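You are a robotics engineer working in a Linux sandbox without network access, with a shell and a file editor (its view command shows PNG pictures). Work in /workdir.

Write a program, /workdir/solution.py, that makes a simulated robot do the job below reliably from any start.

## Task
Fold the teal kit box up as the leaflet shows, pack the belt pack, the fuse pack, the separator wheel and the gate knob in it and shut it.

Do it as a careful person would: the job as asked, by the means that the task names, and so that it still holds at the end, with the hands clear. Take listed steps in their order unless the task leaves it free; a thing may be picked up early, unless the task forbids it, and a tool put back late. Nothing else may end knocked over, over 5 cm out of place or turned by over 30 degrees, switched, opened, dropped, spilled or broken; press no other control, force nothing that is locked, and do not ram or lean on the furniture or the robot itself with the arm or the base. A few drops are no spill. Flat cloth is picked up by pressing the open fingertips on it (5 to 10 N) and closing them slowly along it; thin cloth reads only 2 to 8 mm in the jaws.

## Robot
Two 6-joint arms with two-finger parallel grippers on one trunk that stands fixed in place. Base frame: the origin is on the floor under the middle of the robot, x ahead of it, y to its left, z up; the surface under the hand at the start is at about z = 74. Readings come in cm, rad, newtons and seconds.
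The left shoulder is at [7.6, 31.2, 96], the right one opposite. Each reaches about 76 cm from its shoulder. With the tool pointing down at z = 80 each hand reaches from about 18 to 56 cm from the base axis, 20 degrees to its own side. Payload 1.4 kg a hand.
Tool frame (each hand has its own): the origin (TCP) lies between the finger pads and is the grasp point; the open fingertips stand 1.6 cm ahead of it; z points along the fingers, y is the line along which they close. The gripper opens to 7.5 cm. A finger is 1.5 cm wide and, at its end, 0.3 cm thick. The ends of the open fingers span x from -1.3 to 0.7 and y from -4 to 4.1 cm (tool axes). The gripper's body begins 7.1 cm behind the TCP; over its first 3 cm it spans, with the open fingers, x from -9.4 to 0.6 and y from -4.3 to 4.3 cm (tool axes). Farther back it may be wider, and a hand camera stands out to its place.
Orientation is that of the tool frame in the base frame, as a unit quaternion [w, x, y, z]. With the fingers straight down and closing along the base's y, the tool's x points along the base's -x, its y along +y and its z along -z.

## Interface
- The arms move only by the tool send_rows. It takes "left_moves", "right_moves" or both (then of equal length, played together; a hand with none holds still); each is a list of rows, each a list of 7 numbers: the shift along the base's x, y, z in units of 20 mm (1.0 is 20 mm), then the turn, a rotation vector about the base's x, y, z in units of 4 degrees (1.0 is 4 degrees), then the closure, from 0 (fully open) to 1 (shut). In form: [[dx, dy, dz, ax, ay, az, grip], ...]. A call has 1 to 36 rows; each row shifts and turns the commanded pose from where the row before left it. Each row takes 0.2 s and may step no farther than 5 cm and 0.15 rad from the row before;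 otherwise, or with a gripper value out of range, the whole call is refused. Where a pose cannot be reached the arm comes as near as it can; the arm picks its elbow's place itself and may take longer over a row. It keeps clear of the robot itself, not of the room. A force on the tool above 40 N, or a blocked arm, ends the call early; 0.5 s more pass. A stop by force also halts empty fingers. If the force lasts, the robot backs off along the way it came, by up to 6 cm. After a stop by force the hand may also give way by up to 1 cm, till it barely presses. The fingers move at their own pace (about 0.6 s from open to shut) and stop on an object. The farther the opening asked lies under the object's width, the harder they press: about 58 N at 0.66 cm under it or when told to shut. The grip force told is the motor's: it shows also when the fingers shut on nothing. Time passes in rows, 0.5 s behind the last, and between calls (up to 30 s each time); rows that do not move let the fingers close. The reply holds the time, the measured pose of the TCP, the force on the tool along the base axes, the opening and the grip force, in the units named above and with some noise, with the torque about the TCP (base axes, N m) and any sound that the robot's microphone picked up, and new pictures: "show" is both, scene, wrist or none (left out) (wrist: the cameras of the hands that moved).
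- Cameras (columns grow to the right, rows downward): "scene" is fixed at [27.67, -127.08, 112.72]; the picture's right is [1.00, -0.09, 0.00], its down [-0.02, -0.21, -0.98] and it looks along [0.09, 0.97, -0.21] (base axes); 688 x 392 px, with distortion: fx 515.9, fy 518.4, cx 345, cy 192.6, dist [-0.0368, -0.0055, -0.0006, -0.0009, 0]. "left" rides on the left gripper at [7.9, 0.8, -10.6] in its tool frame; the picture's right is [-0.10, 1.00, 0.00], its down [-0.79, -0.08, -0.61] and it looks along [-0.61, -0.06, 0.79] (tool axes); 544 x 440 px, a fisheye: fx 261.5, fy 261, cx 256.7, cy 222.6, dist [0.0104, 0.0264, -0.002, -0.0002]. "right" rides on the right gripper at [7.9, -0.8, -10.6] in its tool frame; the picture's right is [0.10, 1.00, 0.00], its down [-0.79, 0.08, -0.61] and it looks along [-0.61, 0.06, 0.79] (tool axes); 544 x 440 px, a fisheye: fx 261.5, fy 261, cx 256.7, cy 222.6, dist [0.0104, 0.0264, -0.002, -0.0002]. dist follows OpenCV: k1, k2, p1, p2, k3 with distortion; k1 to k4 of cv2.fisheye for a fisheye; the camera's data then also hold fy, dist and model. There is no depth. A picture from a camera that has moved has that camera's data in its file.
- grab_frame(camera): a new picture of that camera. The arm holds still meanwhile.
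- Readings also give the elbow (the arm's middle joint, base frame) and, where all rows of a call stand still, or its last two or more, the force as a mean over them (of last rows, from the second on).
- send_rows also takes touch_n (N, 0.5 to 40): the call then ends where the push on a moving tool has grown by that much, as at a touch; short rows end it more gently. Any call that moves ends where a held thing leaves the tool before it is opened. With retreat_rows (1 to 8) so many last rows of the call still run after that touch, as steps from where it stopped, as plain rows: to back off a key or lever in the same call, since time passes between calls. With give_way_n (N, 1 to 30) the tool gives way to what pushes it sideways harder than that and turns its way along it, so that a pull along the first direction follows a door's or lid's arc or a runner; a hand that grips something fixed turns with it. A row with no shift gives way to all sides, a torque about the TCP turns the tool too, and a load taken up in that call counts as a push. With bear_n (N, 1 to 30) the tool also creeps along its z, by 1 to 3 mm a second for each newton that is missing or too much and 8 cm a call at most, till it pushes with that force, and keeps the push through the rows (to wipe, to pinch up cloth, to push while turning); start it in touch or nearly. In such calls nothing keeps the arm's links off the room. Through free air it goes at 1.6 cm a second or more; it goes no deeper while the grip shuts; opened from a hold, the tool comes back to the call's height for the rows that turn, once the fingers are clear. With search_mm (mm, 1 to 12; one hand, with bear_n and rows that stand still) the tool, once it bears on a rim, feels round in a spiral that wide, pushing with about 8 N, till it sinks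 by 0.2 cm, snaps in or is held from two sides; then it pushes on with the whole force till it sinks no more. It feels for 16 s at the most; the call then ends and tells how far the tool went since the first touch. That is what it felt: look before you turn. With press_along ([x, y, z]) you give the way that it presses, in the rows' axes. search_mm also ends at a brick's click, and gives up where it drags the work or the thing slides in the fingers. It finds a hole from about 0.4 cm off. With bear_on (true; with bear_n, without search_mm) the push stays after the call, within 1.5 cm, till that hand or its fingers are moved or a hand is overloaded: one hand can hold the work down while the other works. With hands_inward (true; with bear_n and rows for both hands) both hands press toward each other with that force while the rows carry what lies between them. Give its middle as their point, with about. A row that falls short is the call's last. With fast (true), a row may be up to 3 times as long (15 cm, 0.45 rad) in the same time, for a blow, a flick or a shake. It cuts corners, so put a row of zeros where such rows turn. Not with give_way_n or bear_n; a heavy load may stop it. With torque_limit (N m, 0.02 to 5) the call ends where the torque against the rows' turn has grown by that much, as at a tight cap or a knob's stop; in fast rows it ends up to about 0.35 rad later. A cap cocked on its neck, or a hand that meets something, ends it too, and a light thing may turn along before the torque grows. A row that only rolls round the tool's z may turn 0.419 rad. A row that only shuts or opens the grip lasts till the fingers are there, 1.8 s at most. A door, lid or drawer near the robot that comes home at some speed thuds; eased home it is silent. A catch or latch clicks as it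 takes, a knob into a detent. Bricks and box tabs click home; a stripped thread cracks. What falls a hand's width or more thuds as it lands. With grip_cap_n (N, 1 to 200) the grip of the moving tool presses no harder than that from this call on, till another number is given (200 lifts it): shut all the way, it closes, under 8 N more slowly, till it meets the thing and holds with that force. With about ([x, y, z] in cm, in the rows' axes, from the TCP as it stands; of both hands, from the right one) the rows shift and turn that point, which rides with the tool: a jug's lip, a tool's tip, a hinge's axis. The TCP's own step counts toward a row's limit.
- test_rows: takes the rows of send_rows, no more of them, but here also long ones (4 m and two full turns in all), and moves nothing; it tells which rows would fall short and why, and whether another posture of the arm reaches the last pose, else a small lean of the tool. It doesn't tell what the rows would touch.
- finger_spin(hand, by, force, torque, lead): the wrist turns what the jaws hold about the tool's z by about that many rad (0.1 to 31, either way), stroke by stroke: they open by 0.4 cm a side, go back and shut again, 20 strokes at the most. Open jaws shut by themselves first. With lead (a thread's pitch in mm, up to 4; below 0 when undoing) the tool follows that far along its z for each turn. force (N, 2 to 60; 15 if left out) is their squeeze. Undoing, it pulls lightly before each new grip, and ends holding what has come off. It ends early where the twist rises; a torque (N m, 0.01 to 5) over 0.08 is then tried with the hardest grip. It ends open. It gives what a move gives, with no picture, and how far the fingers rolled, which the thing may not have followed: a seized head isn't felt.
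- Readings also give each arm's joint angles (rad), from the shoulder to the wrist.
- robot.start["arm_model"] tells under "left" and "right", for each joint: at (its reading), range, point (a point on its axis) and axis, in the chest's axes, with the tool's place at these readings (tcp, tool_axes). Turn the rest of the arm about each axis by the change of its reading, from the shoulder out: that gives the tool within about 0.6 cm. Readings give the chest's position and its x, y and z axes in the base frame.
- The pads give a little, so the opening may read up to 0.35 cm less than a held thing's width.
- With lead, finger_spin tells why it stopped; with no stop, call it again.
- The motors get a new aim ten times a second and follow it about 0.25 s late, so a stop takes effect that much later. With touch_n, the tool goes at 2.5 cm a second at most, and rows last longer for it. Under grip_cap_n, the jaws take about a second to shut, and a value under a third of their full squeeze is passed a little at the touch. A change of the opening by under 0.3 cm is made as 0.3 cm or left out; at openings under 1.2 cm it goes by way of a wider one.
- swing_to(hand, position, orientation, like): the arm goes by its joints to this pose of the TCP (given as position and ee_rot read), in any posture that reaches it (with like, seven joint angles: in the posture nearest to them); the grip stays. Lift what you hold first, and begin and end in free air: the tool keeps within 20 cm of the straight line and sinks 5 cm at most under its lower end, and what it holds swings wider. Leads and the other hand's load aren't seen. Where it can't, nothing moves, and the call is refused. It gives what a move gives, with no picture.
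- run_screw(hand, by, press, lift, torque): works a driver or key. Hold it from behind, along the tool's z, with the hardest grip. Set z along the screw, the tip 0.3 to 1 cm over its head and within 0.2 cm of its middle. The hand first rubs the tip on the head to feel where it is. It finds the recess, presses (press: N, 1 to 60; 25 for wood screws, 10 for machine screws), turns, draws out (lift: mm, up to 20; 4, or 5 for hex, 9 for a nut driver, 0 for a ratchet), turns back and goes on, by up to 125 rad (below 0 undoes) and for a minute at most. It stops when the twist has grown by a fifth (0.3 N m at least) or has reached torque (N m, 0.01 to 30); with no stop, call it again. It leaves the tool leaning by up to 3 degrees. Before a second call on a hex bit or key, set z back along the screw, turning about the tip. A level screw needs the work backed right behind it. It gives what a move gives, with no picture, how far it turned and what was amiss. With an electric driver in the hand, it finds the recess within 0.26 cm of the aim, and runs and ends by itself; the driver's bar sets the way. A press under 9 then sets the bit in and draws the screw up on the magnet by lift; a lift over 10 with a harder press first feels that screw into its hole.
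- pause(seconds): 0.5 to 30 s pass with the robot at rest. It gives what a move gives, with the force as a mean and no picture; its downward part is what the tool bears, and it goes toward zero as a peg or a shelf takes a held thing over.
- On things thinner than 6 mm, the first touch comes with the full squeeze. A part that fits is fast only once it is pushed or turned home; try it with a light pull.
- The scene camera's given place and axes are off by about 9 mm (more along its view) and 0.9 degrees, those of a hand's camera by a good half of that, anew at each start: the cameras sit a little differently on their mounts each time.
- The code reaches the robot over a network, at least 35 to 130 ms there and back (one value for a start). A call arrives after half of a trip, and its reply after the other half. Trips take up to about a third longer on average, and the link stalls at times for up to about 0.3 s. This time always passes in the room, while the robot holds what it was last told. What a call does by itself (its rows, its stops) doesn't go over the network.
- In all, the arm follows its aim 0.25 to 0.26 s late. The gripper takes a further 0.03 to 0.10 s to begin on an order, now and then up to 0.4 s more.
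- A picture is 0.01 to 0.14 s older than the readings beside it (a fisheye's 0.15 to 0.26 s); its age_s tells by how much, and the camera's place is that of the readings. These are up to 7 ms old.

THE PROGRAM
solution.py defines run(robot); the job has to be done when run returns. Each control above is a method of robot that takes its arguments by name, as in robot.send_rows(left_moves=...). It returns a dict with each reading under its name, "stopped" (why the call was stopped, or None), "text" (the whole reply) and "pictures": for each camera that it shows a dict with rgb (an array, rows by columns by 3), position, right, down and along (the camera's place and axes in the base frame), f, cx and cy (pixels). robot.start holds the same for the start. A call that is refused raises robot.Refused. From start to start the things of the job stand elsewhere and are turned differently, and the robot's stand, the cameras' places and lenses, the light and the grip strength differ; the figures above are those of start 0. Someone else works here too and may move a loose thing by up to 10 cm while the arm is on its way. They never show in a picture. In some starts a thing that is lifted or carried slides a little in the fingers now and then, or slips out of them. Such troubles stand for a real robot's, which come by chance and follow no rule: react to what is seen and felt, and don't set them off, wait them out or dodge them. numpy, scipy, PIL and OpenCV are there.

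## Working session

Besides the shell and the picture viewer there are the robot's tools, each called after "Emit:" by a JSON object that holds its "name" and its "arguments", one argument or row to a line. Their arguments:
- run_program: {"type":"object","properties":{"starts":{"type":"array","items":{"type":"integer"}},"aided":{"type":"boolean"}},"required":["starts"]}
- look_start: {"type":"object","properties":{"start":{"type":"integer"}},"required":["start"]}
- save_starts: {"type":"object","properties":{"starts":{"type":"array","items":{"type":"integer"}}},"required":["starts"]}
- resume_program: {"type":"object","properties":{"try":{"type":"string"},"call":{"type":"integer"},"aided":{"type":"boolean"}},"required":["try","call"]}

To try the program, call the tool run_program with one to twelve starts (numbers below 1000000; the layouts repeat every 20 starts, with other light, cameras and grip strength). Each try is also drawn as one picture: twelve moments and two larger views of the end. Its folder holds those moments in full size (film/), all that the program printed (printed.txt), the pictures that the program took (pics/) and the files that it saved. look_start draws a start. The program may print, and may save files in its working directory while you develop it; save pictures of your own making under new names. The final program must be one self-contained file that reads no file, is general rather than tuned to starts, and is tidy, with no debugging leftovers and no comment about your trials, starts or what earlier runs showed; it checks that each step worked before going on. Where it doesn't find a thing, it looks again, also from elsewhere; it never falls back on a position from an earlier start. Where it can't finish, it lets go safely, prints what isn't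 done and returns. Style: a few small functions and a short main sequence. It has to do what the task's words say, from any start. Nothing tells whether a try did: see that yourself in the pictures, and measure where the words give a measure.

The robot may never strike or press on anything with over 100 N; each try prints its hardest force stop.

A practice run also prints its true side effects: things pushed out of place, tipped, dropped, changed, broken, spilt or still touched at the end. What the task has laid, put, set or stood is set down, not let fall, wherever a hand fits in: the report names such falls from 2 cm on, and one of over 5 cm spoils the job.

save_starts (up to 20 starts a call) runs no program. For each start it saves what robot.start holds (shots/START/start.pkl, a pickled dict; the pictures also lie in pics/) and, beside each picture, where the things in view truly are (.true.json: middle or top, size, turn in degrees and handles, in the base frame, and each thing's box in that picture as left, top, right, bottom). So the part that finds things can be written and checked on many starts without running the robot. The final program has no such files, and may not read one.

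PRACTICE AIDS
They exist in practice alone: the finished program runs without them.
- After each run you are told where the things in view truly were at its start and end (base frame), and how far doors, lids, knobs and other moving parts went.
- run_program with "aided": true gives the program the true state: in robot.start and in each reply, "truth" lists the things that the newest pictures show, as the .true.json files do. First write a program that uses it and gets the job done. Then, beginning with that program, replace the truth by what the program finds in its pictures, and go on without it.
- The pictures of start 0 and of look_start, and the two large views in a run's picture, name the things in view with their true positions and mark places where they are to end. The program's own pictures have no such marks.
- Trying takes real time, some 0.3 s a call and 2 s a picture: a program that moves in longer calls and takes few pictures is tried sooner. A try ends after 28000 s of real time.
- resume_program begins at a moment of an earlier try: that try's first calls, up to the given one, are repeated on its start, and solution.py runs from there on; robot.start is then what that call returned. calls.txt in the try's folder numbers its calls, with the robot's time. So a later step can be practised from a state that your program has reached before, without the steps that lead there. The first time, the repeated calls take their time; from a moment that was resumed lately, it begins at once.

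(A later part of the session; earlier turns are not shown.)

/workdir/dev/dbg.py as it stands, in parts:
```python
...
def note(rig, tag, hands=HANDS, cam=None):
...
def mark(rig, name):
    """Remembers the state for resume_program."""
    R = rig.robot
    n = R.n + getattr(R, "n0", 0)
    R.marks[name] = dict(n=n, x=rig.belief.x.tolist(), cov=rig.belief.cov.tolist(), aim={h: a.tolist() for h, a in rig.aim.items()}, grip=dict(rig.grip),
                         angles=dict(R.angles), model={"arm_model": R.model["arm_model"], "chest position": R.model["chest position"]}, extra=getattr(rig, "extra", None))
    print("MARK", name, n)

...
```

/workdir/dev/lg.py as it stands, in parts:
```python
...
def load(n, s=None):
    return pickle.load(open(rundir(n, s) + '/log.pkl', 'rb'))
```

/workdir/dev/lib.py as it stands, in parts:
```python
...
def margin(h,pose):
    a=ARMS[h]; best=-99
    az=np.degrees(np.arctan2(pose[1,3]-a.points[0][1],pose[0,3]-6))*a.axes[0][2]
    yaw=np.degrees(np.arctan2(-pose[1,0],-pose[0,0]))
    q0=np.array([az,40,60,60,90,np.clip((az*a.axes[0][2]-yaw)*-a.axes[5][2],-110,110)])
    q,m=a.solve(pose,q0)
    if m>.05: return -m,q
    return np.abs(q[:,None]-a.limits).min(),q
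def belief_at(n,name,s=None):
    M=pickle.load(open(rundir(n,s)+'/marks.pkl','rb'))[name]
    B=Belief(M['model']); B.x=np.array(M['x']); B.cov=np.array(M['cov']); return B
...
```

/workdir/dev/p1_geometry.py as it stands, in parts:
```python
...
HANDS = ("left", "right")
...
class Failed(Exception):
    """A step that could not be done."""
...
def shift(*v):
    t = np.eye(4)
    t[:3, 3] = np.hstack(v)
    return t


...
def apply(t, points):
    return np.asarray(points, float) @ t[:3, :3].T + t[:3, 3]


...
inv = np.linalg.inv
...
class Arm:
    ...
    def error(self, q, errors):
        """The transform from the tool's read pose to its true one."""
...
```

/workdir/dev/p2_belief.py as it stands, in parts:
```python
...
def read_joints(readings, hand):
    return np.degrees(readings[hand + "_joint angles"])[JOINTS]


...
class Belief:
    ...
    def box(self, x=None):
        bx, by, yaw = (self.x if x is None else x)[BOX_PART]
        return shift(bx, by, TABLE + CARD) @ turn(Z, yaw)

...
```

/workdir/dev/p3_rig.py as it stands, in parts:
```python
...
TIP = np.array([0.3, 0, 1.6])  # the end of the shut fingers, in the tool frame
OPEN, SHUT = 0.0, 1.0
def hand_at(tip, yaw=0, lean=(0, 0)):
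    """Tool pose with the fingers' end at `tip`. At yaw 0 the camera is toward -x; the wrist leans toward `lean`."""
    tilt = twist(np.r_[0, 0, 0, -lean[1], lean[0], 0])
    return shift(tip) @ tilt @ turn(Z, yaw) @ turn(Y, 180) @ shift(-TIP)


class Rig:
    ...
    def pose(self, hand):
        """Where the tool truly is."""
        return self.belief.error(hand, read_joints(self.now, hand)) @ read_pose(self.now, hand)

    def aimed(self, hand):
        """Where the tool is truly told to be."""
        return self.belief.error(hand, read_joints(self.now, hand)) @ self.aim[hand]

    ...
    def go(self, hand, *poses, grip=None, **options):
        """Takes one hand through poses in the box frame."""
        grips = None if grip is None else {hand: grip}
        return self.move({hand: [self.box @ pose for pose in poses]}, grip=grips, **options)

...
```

```bash
cd /workdir; cat dev/p2_belief.py dev/p3_rig.py dev/dbg.py dev/mk.py dev/lib.py dev/lg.py dev/mont.py
```

```text
# ---------------------------------------------------------------- what is known of arms and box

ARM_PART = {hand: slice(22 * i, 22 * i + 22) for i, hand in enumerate(HANDS)}
BOX_PART, CREASE_PART, PLAY_PART = slice(44, 47), slice(47, 47 + len(CREASES)), slice(-6, None)
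PLAY = np.r_[0.08, 0.08, 0.08, 0.2, 0.2, 0.2]  # what a single picture's pose is off by, beyond the arm's errors
WIDE_SEARCH = (40, 30, 20, 14, 9, 6, 4, 3)
SEEN_TIPS = np.array([[0.55, -3.85, 1.35], [0.55, 3.85, 1.35]])  # in the tool frame


class View:
    """A hand camera's picture with the arm's readings."""

    def __init__(self, hand, picture, readings):
        self.hand, self.picture = hand, picture
        self.q = read_joints(readings, hand)
        self.tool = read_pose(readings, hand)
        self.camera = frame(picture["position"], [picture[axis] for axis in ("right", "down", "along")])
        self.teal = tealness(picture["rgb"])
        self.value = cv2.GaussianBlur(picture["rgb"].max(-1).astype(np.float32), (0, 0), 0.6)


def read_joints(readings, hand):
    return np.degrees(readings[hand + "_joint angles"])[JOINTS]


def read_pose(readings, hand):
    return frame(readings[hand + "_position"], Rotation.from_quat(np.roll(readings[hand + "_ee_rot"], -1)).as_matrix().T)


class Belief:
    """A Kalman filter over both arms' errors, the box's place and its crease angles, fed with edges in pictures."""

    def __init__(self, start):
        self.arms = {hand: Arm(start, hand) for hand in HANDS}
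        spread = np.r_[ARM_ERRORS, ARM_ERRORS, 3, 3, 5, np.full(len(CREASES), 0.1), PLAY]
        self.x, self.cov = np.zeros(len(spread)), np.diag(spread ** 2)

    def box(self, x=None):
        bx, by, yaw = (self.x if x is None else x)[BOX_PART]
        return shift(bx, by, TABLE + CARD) @ turn(Z, yaw)

    def angles(self, x=None):
        return dict(zip(CREASES, (self.x if x is None else x)[CREASE_PART]))

    def error(self, hand, q, x=None):
        return self.arms[hand].error(q, (self.x if x is None else x)[ARM_PART[hand]])

    def camera(self, view, x=None):
        x = self.x if x is None else x
        return self.error(view.hand, view.q, x) @ view.camera @ twist(x[ARM_PART[view.hand]][16:]) @ twist(x[PLAY_PART])

    def loosen(self, cm, deg):
        """The box may have moved by about so much."""
        self.cov[BOX_PART, BOX_PART] += np.diag([cm, cm, deg]) ** 2

    def expect(self, crease, angle, spread):
        self.reset(CREASE_PART.start + CREASES.index(crease), angle, spread)

    def reset(self, i, mean, spread):
        self.x[i], self.cov[i], self.cov[:, i] = mean, 0, 0
        self.cov[i, i] = spread ** 2

    def jacobian(self, function, x, indices):
        value = function(x)
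        jacobian = np.zeros(value.shape + x.shape)
        for i in indices:
            nudged = x.copy()
            nudged[i] += 1e-3
            jacobian[..., i] = (function(nudged) - value) * 1e3
        return value, jacobian

    def solve(self, x, jacobian, residual, weight):
        """One Gauss-Newton step from x: the new mean and covariance."""
        prior = inv(self.cov)
        cov = inv(prior + jacobian.T @ (jacobian * weight[:, None]))
        return x + cov @ (jacobian.T @ (weight * residual) + prior @ (self.x - x)), cov

    def see_fingertips(self, views):
        """Fixes where the camera sits on its hand."""
        view, part = views[0], ARM_PART[views[0].hand]
        tips = fingertip_pixels([v.picture["rgb"] for v in views]).ravel()
        mount = np.mean([inv(v.tool) @ v.camera for v in views], 0)
        x = self.x
        for _ in range(3):
            pixels, jacobian = self.jacobian(
                lambda s: project(view.picture, apply(inv(mount @ twist(s[part][16:])), SEEN_TIPS)).ravel(),
                x, range(part.start + 16, part.stop))
            x, cov = self.solve(x, jacobian, tips - pixels, np.full(4, 0.4 ** -2))
        self.x, self.cov = x, cov

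    def outline(self, view, x):
        """The points of the box's outline that the camera should see: their places in the blank and panel numbers."""
        poses = panel_poses(self.angles(x))
        stack = np.array(list(poses.values()))[EDGE_PANEL]
        eye = (inv(self.box(x)) @ self.camera(view, x))[:3, 3]
        points = np.einsum("nij,nj->ni", stack[:, :3, :3], EDGE_POINTS) + stack[:, :3, 3]
        normals, faces = np.einsum("nij,nj->ni", stack[:, :3, :3], EDGE_NORMALS), stack[:, :3, 2]
        outward = np.cross(np.cross(faces, normals), points - eye)
        outward = unit(outward * np.sign((outward * normals).sum(1))[:, None])
        face = np.sign((outward * faces).sum(1))[:, None] * CARD
        free = np.isinf(first_hit(poses, eye, points + 0.4 * outward))
        free &= np.isinf(first_hit(poses, eye, points + 0.15 * outward))
        return (EDGE_POINTS + face * Z)[free], EDGE_PANEL[free], (points + face * faces)[free], outward[free]

    def fit(self, view, widths):
        """Fits the box's outline to a picture, searching so many pixels far in turn. Changes nothing."""
        for i, spread in enumerate(PLAY):
            self.reset(i - 6, 0, spread)
        x, everything = self.x.copy(), np.arange(len(self.x))
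        for width in widths:
            flat, panel, points, outward = self.outline(view, x)
            to_camera = inv(self.camera(view, x)) @ self.box(x)
            pixels = project(view.picture, apply(to_camera, points))
            normals = unit(project(view.picture, apply(to_camera, points + 0.05 * outward)) - pixels)
            offset, found, expected = find_edges(view, pixels, normals, width)
            flat, panel, normals = np.c_[flat, np.ones(len(flat))][found], panel[found], normals[found]
            targets = (pixels[found] * normals).sum(1) + offset[found]

            def places(s):
                return inv(self.camera(view, s)) @ self.box(s) @ np.array(list(panel_poses(self.angles(s)).values()))

            poses, changes = self.jacobian(places, x, np.r_[everything[ARM_PART[view.hand]], everything[44:]])

            def across(p):
                return (project(view.picture, np.einsum("nij,nj->ni", p[panel, :3], flat)) * normals).sum(1)

            now = across(poses)
            jacobian = np.array([(across(poses + 1e-3 * changes[..., i]) - now) * 1e3 for i in everything]).T
            start, scale = x, max(0.7, width / 5)
            for _ in range(4):
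                residual = targets - now - jacobian @ (x - start)
                x, cov = self.solve(x, jacobian, residual, 0.5 / (scale ** 2 + residual ** 2))
        return x, cov, int((np.abs(residual) < 1.2).sum()), int(expected.sum())

    def see(self, view, widths=(20, 14, 9, 6, 4, 3)):
        x, cov, matched, expected = self.fit(view, widths)
        if matched > 25:
            self.x, self.cov = x, cov
        return matched, expected


def find_edges(view, pixels, normals, width):
    """Along each normal: the offset of the teal card's edge, whether one was found and whether one was due."""
    steps = np.arange(-width - 3, width + 3.1, 0.5)
    line = pixels[:, None] + normals[:, None] * steps[:, None]
    teal, value = sample(view.teal, line), sample(view.value, line)
    drop = teal[:, 4:-8] - teal[:, 8:-4]
    steps, rows = steps[6:-6], np.arange(len(line))
    score = drop * ((teal[:, :-12] > 0.05) & (teal[:, 12:] < -0.03) & (value[:, 12:] > 70))
    best = (score * np.exp(-(steps / width) ** 2)).argmax(1).clip(1, len(steps) - 2)
    a, b, c = (drop[rows, best + i] for i in (-1, 0, 1))
    offset = steps[best] + 0.5 * np.clip(0.5 * (a - c) / np.minimum(a - 2 * b + c, -1e-6), -1, 1)
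    return offset, score[rows, best] > 0.05, value.min(1) > 70


def blank_guesses(belief, view):
    """The places at which the flat blank, either way round, best covers the teal that a view shows on the bench."""
    gx, gy = np.meshgrid(np.arange(0, 90.0), np.arange(-60, 60.0), indexing="ij")
    grid = np.stack([gx, gy, np.full_like(gx, TABLE)], -1)
    teal = sample(view.teal, project(view.picture, apply(inv(belief.camera(view)), grid)))
    evidence = np.float32(teal > 0.06) - np.float32(teal < -0.06)
    guesses = []
    for yaw in range(-90, 270, 3):
        stencil = np.zeros((73, 73), np.float32)
        for *_, outline in PANELS.values():
            corners = apply(turn(Z, yaw), np.c_[outline, np.zeros(len(outline))])[:, 1::-1] + 36
            cv2.fillPoly(stencil, [np.int32(corners.round())], 1)
        score = cv2.filter2D(evidence, -1, stencil, borderType=cv2.BORDER_CONSTANT)
        guesses.append((score.max(), gx.flat[score.argmax()], gy.flat[score.argmax()], yaw))
    return [max(guesses[:60])[1:], max(guesses[60:])[1:]]


def find_blank(belief, view):
    """Finds the flat blank in a view, knowing nothing of its place. Tells whether it did."""
    fits = []
    for guess in blank_guesses(belief, view):
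        for i, mean, spread in zip(range(BOX_PART.start, BOX_PART.stop), guess, (10, 10, 15)):
            belief.reset(i, mean, spread)
        fits.append(belief.fit(view, WIDE_SEARCH))
    x, cov, matched, expected = max(fits, key=lambda f: f[2])
    if matched > max(120, 0.75 * expected):
        belief.x, belief.cov = x, cov
        return True
    return False


# ---------------------------------------------------------------- moving and looking

TIP = np.array([0.3, 0, 1.6])  # the end of the shut fingers, in the tool frame
OPEN, SHUT = 0.0, 1.0


def hand_at(tip, yaw=0, lean=(0, 0)):
    """Tool pose with the fingers' end at `tip`. At yaw 0 the camera is toward -x; the wrist leans toward `lean`."""
    tilt = twist(np.r_[0, 0, 0, -lean[1], lean[0], 0])
    return shift(tip) @ tilt @ turn(Z, yaw) @ turn(Y, 180) @ shift(-TIP)


class Rig:
    """The robot, moved in true coordinates."""

    def __init__(self, robot):
        self.robot, self.now = robot, robot.start
        self.belief = Belief(robot.start)
        self.aim = {hand: read_pose(self.now, hand) for hand in HANDS}
        self.grip = {hand: float(np.clip(1 - self.now[hand + "_grip_width"] / 7.5, 0, 1)) for hand in HANDS}

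    @property
    def box(self):
        return self.belief.box()

    def pose(self, hand):
        """Where the tool truly is."""
        return self.belief.error(hand, read_joints(self.now, hand)) @ read_pose(self.now, hand)

    def aimed(self, hand):
        """Where the tool is truly told to be."""
        return self.belief.error(hand, read_joints(self.now, hand)) @ self.aim[hand]

    def tip(self, hand):
        """Where the fingers' end is, in the box frame."""
        return apply(inv(self.box) @ self.pose(hand), TIP)

    def as_read(self, hand, poses):
        """The read poses that make the true ones, and the worst miss of the arm's reach."""
        q, aims, worst = read_joints(self.now, hand), [], 0
        for pose in poses:
            for _ in range(2):
                aim = inv(self.belief.error(hand, q)) @ pose
                q, miss = self.belief.arms[hand].solve(aim, q)
            aims.append(inv(self.belief.error(hand, q)) @ pose)
            worst = max(worst, miss)
        return aims, worst

    def move(self, paths, speed=10, grip=None, **options):
        """Takes hands through lists of true poses in step, at `speed` cm/s. Tells whether they got through."""
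        paths = {hand: [self.aimed(hand)] + list(path) for hand, path in paths.items()}
        steps = {hand: [between(a @ shift(TIP), b @ shift(TIP)) for a, b in zip(path, path[1:])] for hand, path in paths.items()}
        cm, deg = 0.2 * speed, min(0.6 * speed + 2, 7.5)
        counts = np.ceil(np.max([[max(np.linalg.norm(s[:3]) / cm, np.linalg.norm(s[3:]) / deg, 0.1) for s in way]
                                 for way in steps.values()], 0)).astype(int)
        self.grip.update(grip or {})
        aims = {hand: self.as_read(hand, [moved(a @ shift(TIP), step * (i + 1) / n) @ shift(-TIP)
                                          for a, step, n in zip(path, steps[hand], counts) for i in range(n)])[0]
                for hand, path in paths.items()}
        for first in range(0, counts.sum(), 36):
            if not self.send({hand: way[first:first + 36] for hand, way in aims.items()}, **options):
                return False
        return True

    def send(self, aims, **options):
        rows = {hand + "_moves": [[*(between(a, b) / [2, 2, 2, 4, 4, 4]).tolist(), self.grip[hand]]
                                  for a, b in zip([self.aim[hand]] + way, way)] for hand, way in aims.items()}
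        self.now = self.robot.send_rows(**rows, **options)
        through = not self.now["stopped"] and "row " not in self.now["text"]
        for hand, way in aims.items():
            self.aim[hand] = way[-1] if through else read_pose(self.now, hand)
        return through

    def go(self, hand, *poses, grip=None, **options):
        """Takes one hand through poses in the box frame."""
        grips = None if grip is None else {hand: grip}
        return self.move({hand: [self.box @ pose for pose in poses]}, grip=grips, **options)

    def view(self, hand):
        return View(hand, self.robot.grab_frame(camera=hand)["pictures"][hand], self.now)

    def settle(self):
        self.now = self.robot.pause(seconds=0.5)


def survey(rig):
    """Finds the blank, and calibrates both arms on it."""
    belief, views = rig.belief, {hand: [] for hand in HANDS}
    stations = [((36, 22, 94), -20, (0, 0)), ((40, 14, 90), -80, (0, 15)), ((42, 12, 88), 10, (-15, 20)),
                ((34, 14, 88), -45, (10, 20))]
    for (x, y, z), yaw, (ahead, out) in stations:
        rig.move({hand: [hand_at((x, s * y - 3, z), s * yaw, (ahead, s * out))] for hand, s in zip(HANDS, (1, -1))},
                 speed=15)
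        rig.settle()
        for hand in HANDS:
            views[hand].append(rig.view(hand))
    for hand in HANDS:
        belief.see_fingertips(views[hand])
    every = views["right"] + views["left"]
    first = next((view for view in every if find_blank(belief, view)), None)
    if first is None:
        raise Failed("the flat box was not found")
    for view in every:
        if view is not first:
            print(belief.see(view, WIDE_SEARCH))


# ---- development helpers
import pickle, time
np.set_printoptions(precision=2, suppress=True, linewidth=170)
TRUE_NAMES = {"front wall": "front", "wall top": "rim", "inner wall": "inner", "back wall": "back", "lid": "lid", "lid flap": "flap",
              "left side": "near side", "right side": "far side", "left lid wing": "near wing", "right lid wing": "far wing",
              "left front ear": "near front ear", "right front ear": "far front ear", "left back ear": "near back ear", "right back ear": "far back ear"}

def true_angles(truth):
    return {TRUE_NAMES[t["name"][13:]]: t["now"] for t in truth or [] if t["name"][13:] in TRUE_NAMES and "now" in t}

def true_box(truth):
    for t in truth or []:
        if t["name"] == "teal kit box":
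            return t["centre"], t["yaw"], t.get("tilt")

def overlay(belief, view, x=None, scale=1):
    im = cv2.resize(view.picture["rgb"][..., ::-1], None, fx=scale, fy=scale, interpolation=cv2.INTER_CUBIC)
    x = belief.x if x is None else x
    poses = panel_poses(belief.angles(x)); stack = np.array(list(poses.values()))[EDGE_PANEL]
    pts = np.einsum("nij,nj->ni", stack[:, :3, :3], EDGE_POINTS) + stack[:, :3, 3]
    C = inv(belief.camera(view, x)) @ belief.box(x)
    vis = first_hit(poses, inv(C)[:3, 3], pts) > 0.99
    for p, cut in zip(project(view.picture, apply(C, pts[vis])), EDGE_CUT[vis]):
        cv2.circle(im, tuple(np.int32((p + .5) * scale - .5)), 1, (0, 0, 255) if cut else (255, 0, 255), -1)
    return im

class Logged:
    """Records every call for offline study."""
    def __init__(self, robot):
        self._r, self.start, self.Refused = robot, robot.start, robot.Refused
        self.log = [("start", {}, robot.start)]
        self.angles, self.boxtrue, self.n = true_angles(robot.start.get("truth")), true_box(robot.start.get("truth")), 0
        self.marks = {}; self.n0 = 0
    def __getattr__(self, name):
        def call(**kw):
            r = getattr(self._r, name)(**kw)
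            self.n += 1
            self.log.append((name, kw, r))
            if r.get("pictures"):
                self.fresh = true_angles(r.get("truth")); self.angles.update(self.fresh); self.boxtrue = true_box(r.get("truth")) or self.boxtrue
            odd = [x for x in r.get("text", "").split("\n") if x and not x.startswith(("left_", "right_", "time_s", "chest", "left joints", "right joints", "taken"))]
            if odd or r.get("stopped"): print("   !", self.n, r.get("stopped"), [x[:200] for x in odd])
            return r
        return call

def note(rig, tag, hands=HANDS, cam=None):
    R = rig.robot
    s = "%3d %-10s" % (R.n + getattr(R, "n0", 0), tag)
    for h in hands:
        aim = apply(inv(rig.box) @ rig.aimed(h), TIP)
        s += " %s %s off %s F %s" % (h[0], rig.tip(h), rig.tip(h) - aim, np.round(rig.box[:3, :3].T @ rig.now[h + "_force"]))
    if cam:
        for c in cam.split(): R.grab_frame(camera=c)
        s += " | " + " ".join("%s=%.0f" % ("".join(w[:2] for w in k.split()), v) for k, v in R.angles.items() if abs(v) > 0.5) + " " + str(R.boxtrue)
    print(s)

def mark(rig, name):
    """Remembers the state for resume_program."""
    R = rig.robot
    n = R.n + getattr(R, "n0", 0)
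    R.marks[name] = dict(n=n, x=rig.belief.x.tolist(), cov=rig.belief.cov.tolist(), aim={h: a.tolist() for h, a in rig.aim.items()}, grip=dict(rig.grip),
                         angles=dict(R.angles), model={"arm_model": R.model["arm_model"], "chest position": R.model["chest position"]}, extra=getattr(rig, "extra", None))
    print("MARK", name, n)

def run(robot):
    R = Logged(robot)
    R.model = robot.start
    if STATE:
        R.model = STATE["model"]; R.start = dict(robot.start, **R.model); R.n0 = STATE["n"]; R.angles = dict(STATE["angles"])
    rig = Rig(R)
    if STATE:
        rig.belief.x, rig.belief.cov = np.array(STATE["x"]), np.array(STATE["cov"])
        rig.aim, rig.grip, rig.extra = {h: np.array(a) for h, a in STATE["aim"].items()}, STATE["grip"], STATE["extra"]
    try:
        main(rig)
    finally:
        pickle.dump(R.log, open("log.pkl", "wb")); pickle.dump(R.marks, open("marks.pkl", "wb"))
#!/usr/bin/env python3
"""mk.py experiment.py [run mark]"""
import sys, glob, pickle, os, re
os.chdir('/workdir/dev')
from lg import rundir
src=''.join(open(f).read() for f in sorted(glob.glob('p[0-8]_*.py')))+open('dbg.py').read()+'\n\n'+open(sys.argv[1]).read()
state=None
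if len(sys.argv)>2:
    a=sys.argv[2].split(':'); d=rundir(a[0], int(a[1]) if len(a)>1 else None)
    state=pickle.load(open(d+'/marks.pkl','rb'))[sys.argv[3]]; print('resume',os.path.basename(d),state['n'])
src+='\nSTATE = '+repr(state).replace('np.float64','float')+'\n'
compile(src,'solution.py','exec')
open('/workdir/solution.py','w').write(src)
import glob, os
os.chdir('/workdir/dev')
exec(''.join(open(f).read() for f in sorted(glob.glob('p[0-8]_*.py')))+open('dbg.py').read())
from lg import *
from mont import mont
def start(s): return pickle.load(open(f'/workdir/shots/{s}/start.pkl','rb'))
def truth(s):
    import json
    d={}
    for c in ['scene','left','right']:
        for t in json.load(open(f'/workdir/shots/{s}/pics/000_{c}.true.json'))['things']:
            d[t['name']]=t
    return d
def camera_of(pic): return frame(pic["position"], [pic[a] for a in ("right", "down", "along")])
S2=start(2); ARMS={h:Arm(S2,h) for h in HANDS}
def margin(h,pose):
    a=ARMS[h]; best=-99
    az=np.degrees(np.arctan2(pose[1,3]-a.points[0][1],pose[0,3]-6))*a.axes[0][2]
    yaw=np.degrees(np.arctan2(-pose[1,0],-pose[0,0]))
    q0=np.array([az,40,60,60,90,np.clip((az*a.axes[0][2]-yaw)*-a.axes[5][2],-110,110)])
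    q,m=a.solve(pose,q0)
    if m>.05: return -m,q
    return np.abs(q[:,None]-a.limits).min(),q
def belief_at(n,name,s=None):
    M=pickle.load(open(rundir(n,s)+'/marks.pkl','rb'))[name]
    B=Belief(M['model']); B.x=np.array(M['x']); B.cov=np.array(M['cov']); return B
def views_of(L):
    out=[]
    for i,(name,kw,r) in enumerate(L):
        if 'left_position' in r: now=r
        for h in HANDS:
            if h in r.get('pictures',{}) and name!='start':
                v=View(h,r['pictures'][h],now); v.i=i; v.truth=r.get('truth'); v.now=now; out.append(v)
    return out
import pickle, glob, sys
def rundir(n, s=None):
    g = sorted(glob.glob('/workdir/runs/%03d_*' % int(n)))
    return g[0] if s is None else [x for x in g if ('start%d_' % s) in x + '_'][0]
def load(n, s=None):
    return pickle.load(open(rundir(n, s) + '/log.pkl', 'rb'))
import sys, cv2, numpy as np
def mont(ims, cols, out, scale=1.0, gamma=1.0, labels=None):
    ims=[cv2.imread(i) if isinstance(i,str) else i for i in ims]
    H=max(i.shape[0] for i in ims); W=max(i.shape[1] for i in ims)
    o=[]
    for k,i in enumerate(ims):
        c=np.zeros((H,W,3),np.uint8); c[:i.shape[0],:i.shape[1]]=i
        c=(255*(c/255.)**gamma).astype(np.uint8)
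        c=cv2.resize(c,None,fx=scale,fy=scale,interpolation=cv2.INTER_CUBIC if scale>1 else cv2.INTER_AREA)
        if labels: cv2.putText(c,str(labels[k]),(4,16),0,0.5,(0,0,0),3); cv2.putText(c,str(labels[k]),(4,16),0,0.5,(0,255,255),1)
        o.append(c)
    while len(o)%cols: o.append(o[0]*0)
    cv2.imwrite(out,np.vstack([np.hstack(o[r:r+cols]) for r in range(0,len(o),cols)]))
```

View /workdir/start0/pics/000_scene.png

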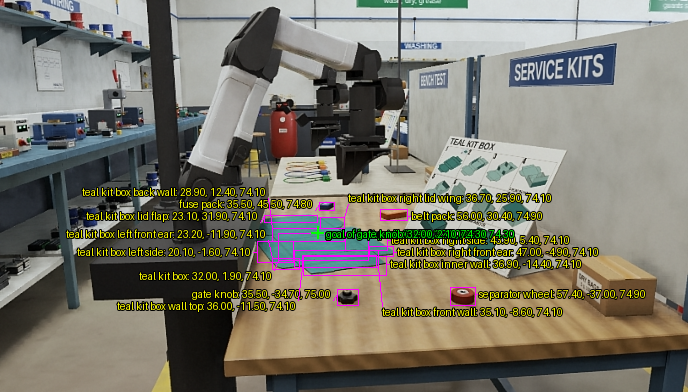

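View /workdir/start0/pics/000_right.png

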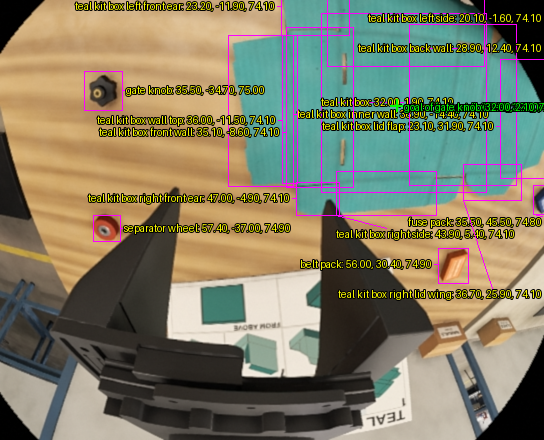

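```bash
cd /workdir; cat dev/e1.py dev/e2.py dev/e3.py; cat runs/007_start2/printed.txt | cut -c1-260 | head -40; python3 -c "
import json
d=json.load(open('shots/2/pics/000_right.true.json'))
for t in d['things']: print(t)
print({k:v for k,v in d.items() if k!='things'})
"
```

```text
def run(robot):
    d = Dev(robot)
    try:
        d.go(left=([36, 20, 96], DOWN), right=([36, -10, 96], DOWN), show="both"); d.tell("a")
        print(d.now["text"]); print(d.now.keys())
        d.go(right=([36, -10, 96], DOWN)); d.tell("same")
        d.go(right=([36, -10, 96], DOWN)); d.tell("same")
        for dz in (0.2, 0.4, 0.6, 0.8, 1.0, 0.8, 0.6, 0.4, 0.2, 0):
            d.go(right=([36 + dz, -10 + dz, 96 + dz], DOWN)); d.tell("step %.1f" % dz)
        r = d.call("grab_frame", camera="right"); print(r.keys(), r["text"])
        d.go(left=([34, 15, 104], DOWN), right=([36, -2, 104], DOWN), show="both"); d.tell("b")
        d.go(left=([34, 35, 100], DOWN), right=([40, -5, 104], rot("y", -60) @ DOWN), show="both"); d.tell("leaflet")
        d.go(right=([40, -5, 95], rot("y", -80) @ DOWN), show="both"); d.tell("leaflet")
        d.go(right=([36, -5, 92], DOWN), show="both"); d.tell("down")
        d.go(left=([36, 14, 100], rot("z", -90) @ rot("y", -50) @ DOWN), show="both"); d.tell("look")
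        d.go(right=([36, -5, 92], DOWN, 1), left=([36, 14, 94], rot("z", -90) @ rot("y", -70) @ DOWN), show="both"); d.tell("look")
        d.go(right=([36, -5, 92], rot("z", -80) @ DOWN, 1), left=([36, 14, 94], rot("z", -90) @ rot("y", -70) @ DOWN), show="both"); d.tell("look")
    finally:
        d.save()

def run(robot):
    d = Dev(robot)
    rng = np.random.default_rng(1)
    b = [t for t in robot.start["truth"] if t["name"] == "teal kit box"][0] if not isinstance(robot.start["truth"], dict) else None
    c, Rb = np.array(b["centre"]), rot("z", b["yaw"])
    park = {"left": ([30, 45, 94], DOWN), "right": ([30, -45, 94], DOWN)}
    try:
        d.go(**park)
        for h, s in (("left", 1), ("right", -1)):
            arm = Arm(robot.start, h)
            q = arm.ik(*park[h])[0]
            k = 0
            while k < 22:
                p = c + Rb @ [rng.uniform(-10, 12), rng.uniform(-12, 16) + s * 4, rng.uniform(6, 22)]
                R = rot([np.cos(a := rng.uniform(0, 6.3)), np.sin(a), 0], rng.uniform(0, 35)) @ rot("z", -s * rng.uniform(-50, 110)) @ DOWN
                Q, e = arm.ik(p, R, q)
                if e > 0.1 or np.min(np.abs(Q[:, None] - arm.range)) < 0.1 or (p + R @ [11, 0, -10.6])[0] < 22 or (p + R @ [11, 0, -10.6])[2] < 82:
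                    continue
                k += 1
                d.go(**{h: (p, R, float(k % 3 == 0))}, speed=3, turn=8)
                d.call("pause", seconds=0.5)
                d.call("grab_frame", camera=h)
            d.go(**{h: (*park[h], 0)}, speed=3, turn=8)
    finally:
        d.save()
def attempt(rig, name, yaw, L, gap, pre, speed):
    g = 1 - gap / 7.5
    def P(u, z):
        T = hand_at((u, -5, z), yaw, L)
        side = np.sign(T[0, 1])
        return T @ shift(0, -side * (gap / 2 + .1 if gap else 0), 0)
    print(name)
    rig.go("right", P(15, 5), P(15.9, 1.5), grip=g, speed=8)
    rig.go("right", P(15.9, .1), P(15.9, -.3), speed=2)
    rig.go("right", P(15.15 - pre, -.35), speed=3); note(rig, "in", ["right"])
    way = [P(9.65 + (5.5 - pre * (1 - a / 100)) * np.cos(np.radians(a)), 5.2 * np.sin(np.radians(a)) - .1) for a in (10, 20, 30, 45)]
    rig.go("right", *way, speed=speed)
    note(rig, "up", ["right"], cam="right")
    return rig.robot.angles["far side"] > 15

def main(rig):
    rig.go("right", hand_at((16.5, -5, 2), 90, (6, -22)))
    for v in (("V2", 90, (8, -15), 3, 2.3, 8), ("V3", 0, (4, -25), 0, 2.3, 8), ("V1", 90, (6, -22), 0, 2.5, 8), ("V2c", 90, (8, 0), 3, 2.3, 8)):
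        if attempt(rig, *v): break
    mark(rig, "up")
V2
 39 in         r [13.23 -4.8   0.03] off [2.22 0.17 0.17] F [9. 2. 4.]
 40 a 6        r [13.21 -4.78  0.37] off [ 2.05  0.17 -0.32] F [ 3. -3. -3.] | fasi=2 ([35.8, -1.6, 74.1], -3.0, 0)
V2b
 44 in         r [13.07 -4.88  0.06] off [3.07 0.05 0.21] F [10.  1.  4.]
 45 a 6        r [10.87 -5.07  0.43] off [ 0.61 -0.07 -0.25] F [-1. -2. -1.] |  ([35.7, -1.7, 74.1], -4.0, 0)
V3
 49 in         r [15.01 -4.87 -0.23] off [2.4  0.03 0.09] F [11. -1.  4.]
 50 a 6        r [15.03 -4.95  0.13] off [ 2.26 -0.05 -0.38] F [ 3. -2. -1.] | fasi=2 ([35.7, -1.8, 74.1], -4.0, 0)
V1
 54 in         r [14.78 -4.67 -0.1 ] off [3.19 0.22 0.25] F [11.  0.  2.]
 55 a 6        r [14.65 -4.88  0.29] off [ 2.83 -0.   -0.18] F [ 7. -2. -4.] | fasi=4 ([35.5, -1.9, 74.1], -4.0, 0)
 57 a 15       r [13.12 -5.02  0.94] off [ 1.02 -0.07 -0.38] F [ 3.  1. -3.] |  ([35.5, -2.0, 74.1], -5.0, 0)
MARK up 58
{'name': 'teal kit box', 'centre': [35.8, -1.5, 74.1], 'size': [19.3, 16.3, 0.3], 'yaw': -3.0, 'tilt': 0, 'foot_top_z': [74.0, 74.3], 'box': [239, 98, 367, 220]}
{'name': 'belt pack', 'centre': [41.7, 39.2, 74.9], 'size': [7.5, 4.5, 1.8], 'yaw': 58.0, 'tilt': 0, 'foot_top_z': [74.0, 75.8], 'box': [460, 204, 490, 241]}
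{'name': 'teal kit box inside', 'top': [35.8, -1.3, 74.3], 'size': [16.6, 12.6], 'yaw': -3.0}
{'name': 'fuse pack', 'centre': [33.6, 51.9, 74.8], 'size': [5.5, 3.5, 1.7], 'yaw': 39.0, 'tilt': 0, 'foot_top_z': [74.0, 75.7], 'box': [518, 184, 537, 214]}
{'name': 'separator wheel', 'centre': [38.2, -34.1, 74.9], 'size': [4.4, 4.4, 1.8], 'yaw': 90.0, 'tilt': 0, 'foot_top_z': [74.0, 75.8], 'box': [96, 156, 122, 182]}
{'name': 'gate knob', 'centre': [55.0, -11.4, 75.0], 'size': [4.0, 4.0, 2.0], 'yaw': -49.0, 'tilt': 0, 'foot_top_z': [74.0, 76.0], 'box': [222, 242, 242, 259]}
{'name': 'teal kit box lid', 'centre': [37.1, 19.8, 74.1], 'moves': 'turns', 'axis': [1.0, -0.06, 0.0], 'pivot': [36.6, 12.1, 74.1], 'now': 0.0, 'shut_open': [90.0, 0.0], 'box': [353, 126, 467, 236]}
{'name': 'teal kit box lid flap', 'centre': [37.7, 29.7, 74.1], 'handles': [[37.8, 31.3, 74.1]], 'moves': 'turns', 'axis': [1.0, -0.06, 0.0], 'pivot': [37.6, 27.4, 74.1], 'now': 0.0, 'shut_open': [90.0, 0.0], 'box': [419, 151, 479, 233]}
{'name': 'teal kit box right lid wing', 'centre': [48.4, 19.4, 74.1], 'handles': [[50.3, 20.6, 74.1]], 'moves': 'turns', 'axis': [-0.06, -1.0, 0.0], 'pivot': [46.3, 19.2, 74.1], 'now': 0.0, 'shut_open': [90.0, 0.0], 'box': [358, 225, 418, 252]}
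{'name': 'teal kit box left lid wing', 'centre': [25.8, 20.8, 74.1], 'handles': [[24.1, 22.2, 74.1]], 'moves': 'turns', 'axis': [0.06, 1.0, 0.0], 'pivot': [27.9, 20.3, 74.1], 'now': 0.0, 'shut_open': [90.0, 0.0], 'box': [392, 106, 468, 154]}
{'name': 'teal kit box back wall', 'centre': [36.5, 9.4, 74.1], 'moves': 'turns', 'axis': [1.0, -0.06, 0.0], 'pivot': [36.3, 6.6, 74.1], 'now': -0.0, 'shut_open': [90.0, 0.0], 'box': [326, 116, 399, 226]}
{'name': 'teal kit box left front ear', 'centre': [22.8, -11.5, 74.1], 'handles': [[23.7, -13.8, 74.1]], 'moves': 'turns', 'axis': [-1.0, 0.06, 0.0], 'pivot': [22.9, -8.6, 74.1], 'now': -0.0, 'shut_open': [90.0, 0.0], 'box': [212, 59, 259, 98]}
{'name': 'teal kit box left side', 'centre': [23.4, -0.8, 74.1], 'moves': 'turns', 'axis': [0.06, 1.0, 0.0], 'pivot': [26.2, -0.9, 74.1], 'now': 0.0, 'shut_open': [90.0, 0.0], 'box': [253, 60, 374, 121]}
{'name': 'teal kit box right back ear', 'centre': [48.8, 8.5, 74.1], 'handles': [[48.6, 10.8, 74.1]], 'moves': 'turns', 'axis': [1.0, -0.06, 0.0], 'pivot': [48.7, 5.5, 74.1], 'now': 0.0, 'shut_open': [90.0, 0.0], 'box': [334, 224, 356, 243]}
{'name': 'teal kit box left back ear', 'centre': [24.1, 10.0, 74.1], 'handles': [[25.3, 12.2, 74.1]], 'moves': 'turns', 'axis': [1.0, -0.06, 0.0], 'pivot': [23.8, 7.0, 74.1], 'now': 0.0, 'shut_open': [90.0, 0.0], 'box': [356, 83, 406, 128]}
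{'name': 'teal kit box front wall', 'centre': [35.2, -12.4, 74.1], 'moves': 'turns', 'axis': [-1.0, 0.06, 0.0], 'pivot': [35.3, -9.7, 74.1], 'now': -0.0, 'shut_open': [90.0, 0.0], 'box': [207, 92, 251, 209]}
{'time_s': 0.0}
```

```bash
cd /workdir/dev; cat > t4.py <<'E'
from lib import *
print(ARMS['right'].limits, ARMS['right'].zero); print(ARMS['right'].points, ARMS['right'].axes, ARMS['right'].tool)
B=belief_at(5,'down'); box=B.box(); print(box)
def fp(tip,yaw,lean,side,gap=7.5):
    return hand_at(tip,yaw,lean)@shift(0,-side*(gap/2+.15),0)
for L in (45,55,65,75):
    for tip in ((13.5,-15.5,0),(13.5,-5,0),(9,-5,5)):
        print(L,tip,margin('right',box@fp(tip,0,(0,-L),-1)))
E
python3 t4.py
```

```text
[[-148.  173.]
 [ -88.  118.]
 [   2.  175.]
 [ -88.   88.]
 [   2.  178.]
 [-118.  118.]] [44.22 17.89 77.2  84.41 90.41 43.77]
[[  5.99 -30.    91.92]
 [  7.42 -28.6   96.01]
 [ 13.23 -22.95 121.13]
 [ 31.1   -5.56 124.93]
 [ 33.98  -2.76 117.57]
 [ 31.19  -5.51 114.  ]] [[ 0.    0.    1.  ]
 [-0.7   0.72  0.  ]
 [-0.7   0.72  0.  ]
 [-0.7   0.72  0.  ]
 [-0.72 -0.7  -0.01]
 [ 0.01  0.   -1.  ]] [[ -1.    -0.01   0.01  26.94]
 [ -0.01   1.     0.    -5.53]
 [ -0.01   0.    -1.   100.86]
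 [  0.     0.     0.     1.  ]]
[[ 1.    0.06  0.   34.85]
 [-0.06  1.    0.   -1.68]
 [ 0.    0.    1.   74.15]
 [ 0.    0.    0.    1.  ]]
45 (13.5, -15.5, 0) (np.float64(43.28087600172919), array([ 2.  , 55.17, 82.13, 37.08, 45.28,  7.97]))
45 (13.5, -5, 0) (np.float64(45.84021448529153), array([14.68, 56.95, 79.34, 26.26, 47.84, 25.1 ]))
45 (9, -5, 5) (np.float64(46.425312708440835), array([16.55, 42.37, 94.36, 24.22, 48.43, 27.49]))
55 (13.5, -15.5, 0) (np.float64(33.07681301825009), array([-1.23, 57.97, 81.8 , 36.76, 35.08,  4.23]))
55 (13.5, -5, 0) (np.float64(35.82576589618549), array([11.7 , 57.63, 83.85, 17.79, 37.83, 25.59]))
55 (9, -5, 5) (np.float64(36.4170526033958), array([13.31, 42.91, 99.4 , 15.06, 38.42, 28.  ]))
65 (13.5, -15.5, 0) (np.float64(23.005462263315728), array([-3.99, 62.34, 79.29, 39.09, 25.01, -0.8 ]))
65 (13.5, -5, 0) (np.float64(25.880555885382954), array([ 9.1 , 59.69, 87.26,  7.71, 27.88, 28.17]))
65 (9, -5, 5) (np.float64(26.49034236285085), array([ 10.47,  44.88, 103.69,   3.78,  28.49,  30.79]))
75 (13.5, -15.5, 0) (np.float64(13.210733079641862), array([-6.18, 68.8 , 73.23, 47.21, 15.21, -9.57]))
75 (13.5, -5, 0) (np.float64(16.33241055097469), array([ 7.01, 63.01, 90.59, -8.23, 18.33, 36.03]))
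75 (9, -5, 5) (np.float64(17.0060046029342), array([  8.15,  48.43, 107.87, -13.67,  19.01,  38.93]))
```

```bash
cd /workdir; ls runs/005_start2 runs/005_start2/film runs/005_start2/pics | head -60; cat runs/005_start2/printed.txt | cut -c1-220
```

```text
runs/005_start2:
calls.txt
film
film.png
log.pkl
marks.pkl
pics
printed.txt
solution.py

runs/005_start2/film:
00_0s.png
01_6s.png
02_12s.png
03_21s.png
04_26s.png
05_31s.png
06_31s.png
07_37s.png
08_42s.png
09_47s.png
10_52s.png
11_52s.png

runs/005_start2/pics:
000_left.json
000_left.png
000_right.json
000_right.png
000_scene.json
000_scene.png
003_left.json
003_left.png
004_right.json
004_right.png
008_left.json
008_left.png
009_right.json
009_right.png
013_left.json
013_left.png
014_right.json
014_right.png
017_left.json
017_left.png
018_right.json
018_right.png
023_left.json
023_left.png
024_right.json
024_right.png
043_right.json
043_right.png
046_right.json
046_right.png
048_right.json
048_right.png
050_right.json
050_right.png
052_right.json
(227, 241)
(165, 173)
(243, 262)
(266, 264)
(206, 202)
(159, 162)
(212, 209)
[34.54 -1.68 -3.64]
(139, 145)
(132, 115)
MARK above 21
 22 z 1.0      l [-0.2   4.02  1.22] off [-0.2   0.02  0.22] F [-0. -0.  2.]
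 23 z 0.6      l [-0.14  4.    0.86] off [-0.14 -0.01  0.27] F [ 0. -0.  2.]
 24 z 0.3      l [-0.17  3.98  0.58] off [-0.17 -0.03  0.28] F [-0.  0.  2.]
 25 z 0.0      l [-0.19  4.04  0.29] off [-0.19  0.03  0.29] F [-2.  1.  5.]
 26 z -0.3     l [-0.28  3.97  0.23] off [-0.27 -0.04  0.53] F [-1.  2.  9.]
 27 z -0.6     l [-0.3   3.94  0.16] off [-0.29 -0.08  0.76] F [-3.  6. 15.]
 28 z -1.0     l [-0.33  3.95  0.08] off [-0.32 -0.09  1.09] F [-2.  7. 20.]
 29 z -1.5     l [-0.42  3.94 -0.02] off [-0.41 -0.1   1.49] F [ 2. 10. 29.]
 30 z 1.0      r [16.28 -5.16  1.18] off [-0.22 -0.13  0.18] F [-8. -2.  1.]
 31 z 0.6      r [16.39 -5.13  0.78] off [-0.11 -0.1   0.17] F [ 1. -1.  1.]
 32 z 0.3      r [16.49 -5.16  0.62] off [ 0.01 -0.13  0.32] F [-1. -0.  2.]
 33 z 0.0      r [16.49 -5.2   0.27] off [ 0.01 -0.19  0.27] F [ 0. -1.  2.]
 34 z -0.3     r [16.46 -5.2  -0.13] off [-0.03 -0.19  0.18] F [-3. -1.  2.]
 35 z -0.6     r [16.46 -5.21 -0.2 ] off [-0.03 -0.19  0.4 ] F [-4. -2.  6.]
MARK down 35
 36 in         l [-0.42  3.88 -0.01] off [-0.41 -0.16  1.5 ] F [ 2. 10. 27.] r [16.1  -4.94 -0.1 ] off [1.24 0.02 0.2 ] F [7. 2. 3.] |  ([35.8, -1.6, 74.1], -3.0, 0)
 38 a 10       r [15.03 -5.2   0.53] off [ 0.23 -0.23 -0.38] F [ 3.  1. -3.] |  ([35.8, -1.6, 74.1], -3.0, 0)
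 40 a 20       r [14.86 -5.09  1.45] off [ 0.31 -0.12 -0.33] F [ 7.  4. -2.] |  ([35.8, -1.6, 74.1], -3.0, 0)
 42 a 35       r [13.98 -5.15  2.56] off [ 0.12 -0.17 -0.36] F [ 7.  3. -2.] |  ([35.8, -1.6, 74.1], -3.0, 0)
 44 a 50       r [12.83 -5.2   3.45] off [-0.06 -0.22 -0.38] F [ 7.  3. -2.] |  ([35.8, -1.6, 74.1], -3.0, 0)
 46 a 70       r [11.05 -5.23  4.24] off [-0.27 -0.24 -0.27] F [ 6.  3. -2.] |  ([35.8, -1.6, 74.1], -3.0, 0)
 48 a 90       r [ 9.46 -5.28  4.28] off [-0.21 -0.28 -0.22] F [ 6.  3. -1.] |  ([35.8, -1.7, 74.1], -3.0, 0)
 50 off        l [-0.44  3.77  0.01] off [-0.43 -0.27  1.52] F [ 2.  9. 26.] r [14.25 -4.96  7.11] off [0.26 0.04 0.12] F [-8. -3.  0.] |  ([35.8, -1.7, 74.1], -3.0, 0)
```

```bash
cd /workdir/dev; python3 - <<'E'
s=open('p3_rig.py').read()
s=s.replace('''        """The read poses that make the true ones, and the worst miss of the arm's reach."""
        q, aims, worst = read_joints(self.now, hand), [], 0
''','''        """The read poses that make the true ones."""
        q, aims = read_joints(self.now, hand), []
''').replace('''            aims.append(inv(self.belief.error(hand, q)) @ pose)
            worst = max(worst, miss)
        return aims, worst
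''','''            if miss > 0.1 or q[2] < 32:
                raise Failed(f"a place is out of the {hand} arm's reach")
            aims.append(inv(self.belief.error(hand, q)) @ pose)
        return aims
''').replace("for i in range(n)])[0]","for i in range(n)])")
s=s.replace('''class Rig:''','''def finger_at(tip, yaw, lean, side, gap=7.5):
    """As hand_at, for the end of one open finger: the one on this side (+1 or -1) along the tool's y."""
    return hand_at(tip, yaw, lean) @ shift(0, -side * (gap / 2 + 0.15), 0)


class Rig:''')
open('p3_rig.py','w').write(s)
s=open('dbg.py').read()
s=s.replace('''def note(rig, tag, hands=HANDS, cam=None):''','''def note(rig, tag, hands=HANDS, cam=None, side=0, gap=7.5):''')
s=s.replace('''        aim = apply(inv(rig.box) @ rig.aimed(h), TIP)
        s += " %s %s off %s F %s" % (h[0], rig.tip(h), rig.tip(h) - aim,''','''        P = TIP + [0, side * (gap / 2 + .15), 0]
        aim, tip = apply(inv(rig.box) @ rig.aimed(h), P), apply(inv(rig.box) @ rig.pose(h), P)
        s += " %s %s off %s F %s" % (h[0], tip, tip - aim,''')
open('dbg.py','w').write(s)
E
cat > e4.py <<'E'
def main(rig):
    rig.go("right", hand_at((16.5, -5, 6), 90, (0, -10)))
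    P = lambda u, v, z: finger_at((u, v, z), 0, (0, -55), -1)
    rig.go("right", hand_at((14, -12, 8), 0, (0, -30)), P(13, -15.5, 2), grip=OPEN)
    N = lambda t, cam="right": note(rig, t, ["right"], cam=cam, side=-1)
    N("above")
    for z in (.3, -.2, -.6):
        rig.go("right", P(13, -15.5, z), speed=3); N("z %.1f" % z, None)
    mark(rig, "ready")
    for v in (-13.5, -12, -10, -7.5, -5):
        rig.go("right", P(13, v, -.5), speed=3); N("v %.1f" % v, "right scene")
    mark(rig, "under")
    for a in (15, 30, 50, 70, 90):
        r = np.radians(a)
        rig.go("right", P(9.65 + 4 * np.cos(r) + .4 * np.sin(r), -5, 4 * np.sin(r) - .2), speed=4); N("a %d" % a, "right scene")
    mark(rig, "up")
    rig.go("right", P(14, -5, 4), speed=4); N("off", "right scene")
E
./mk.py e4.py 5 down
```

```text
resume 005_start2 35
```

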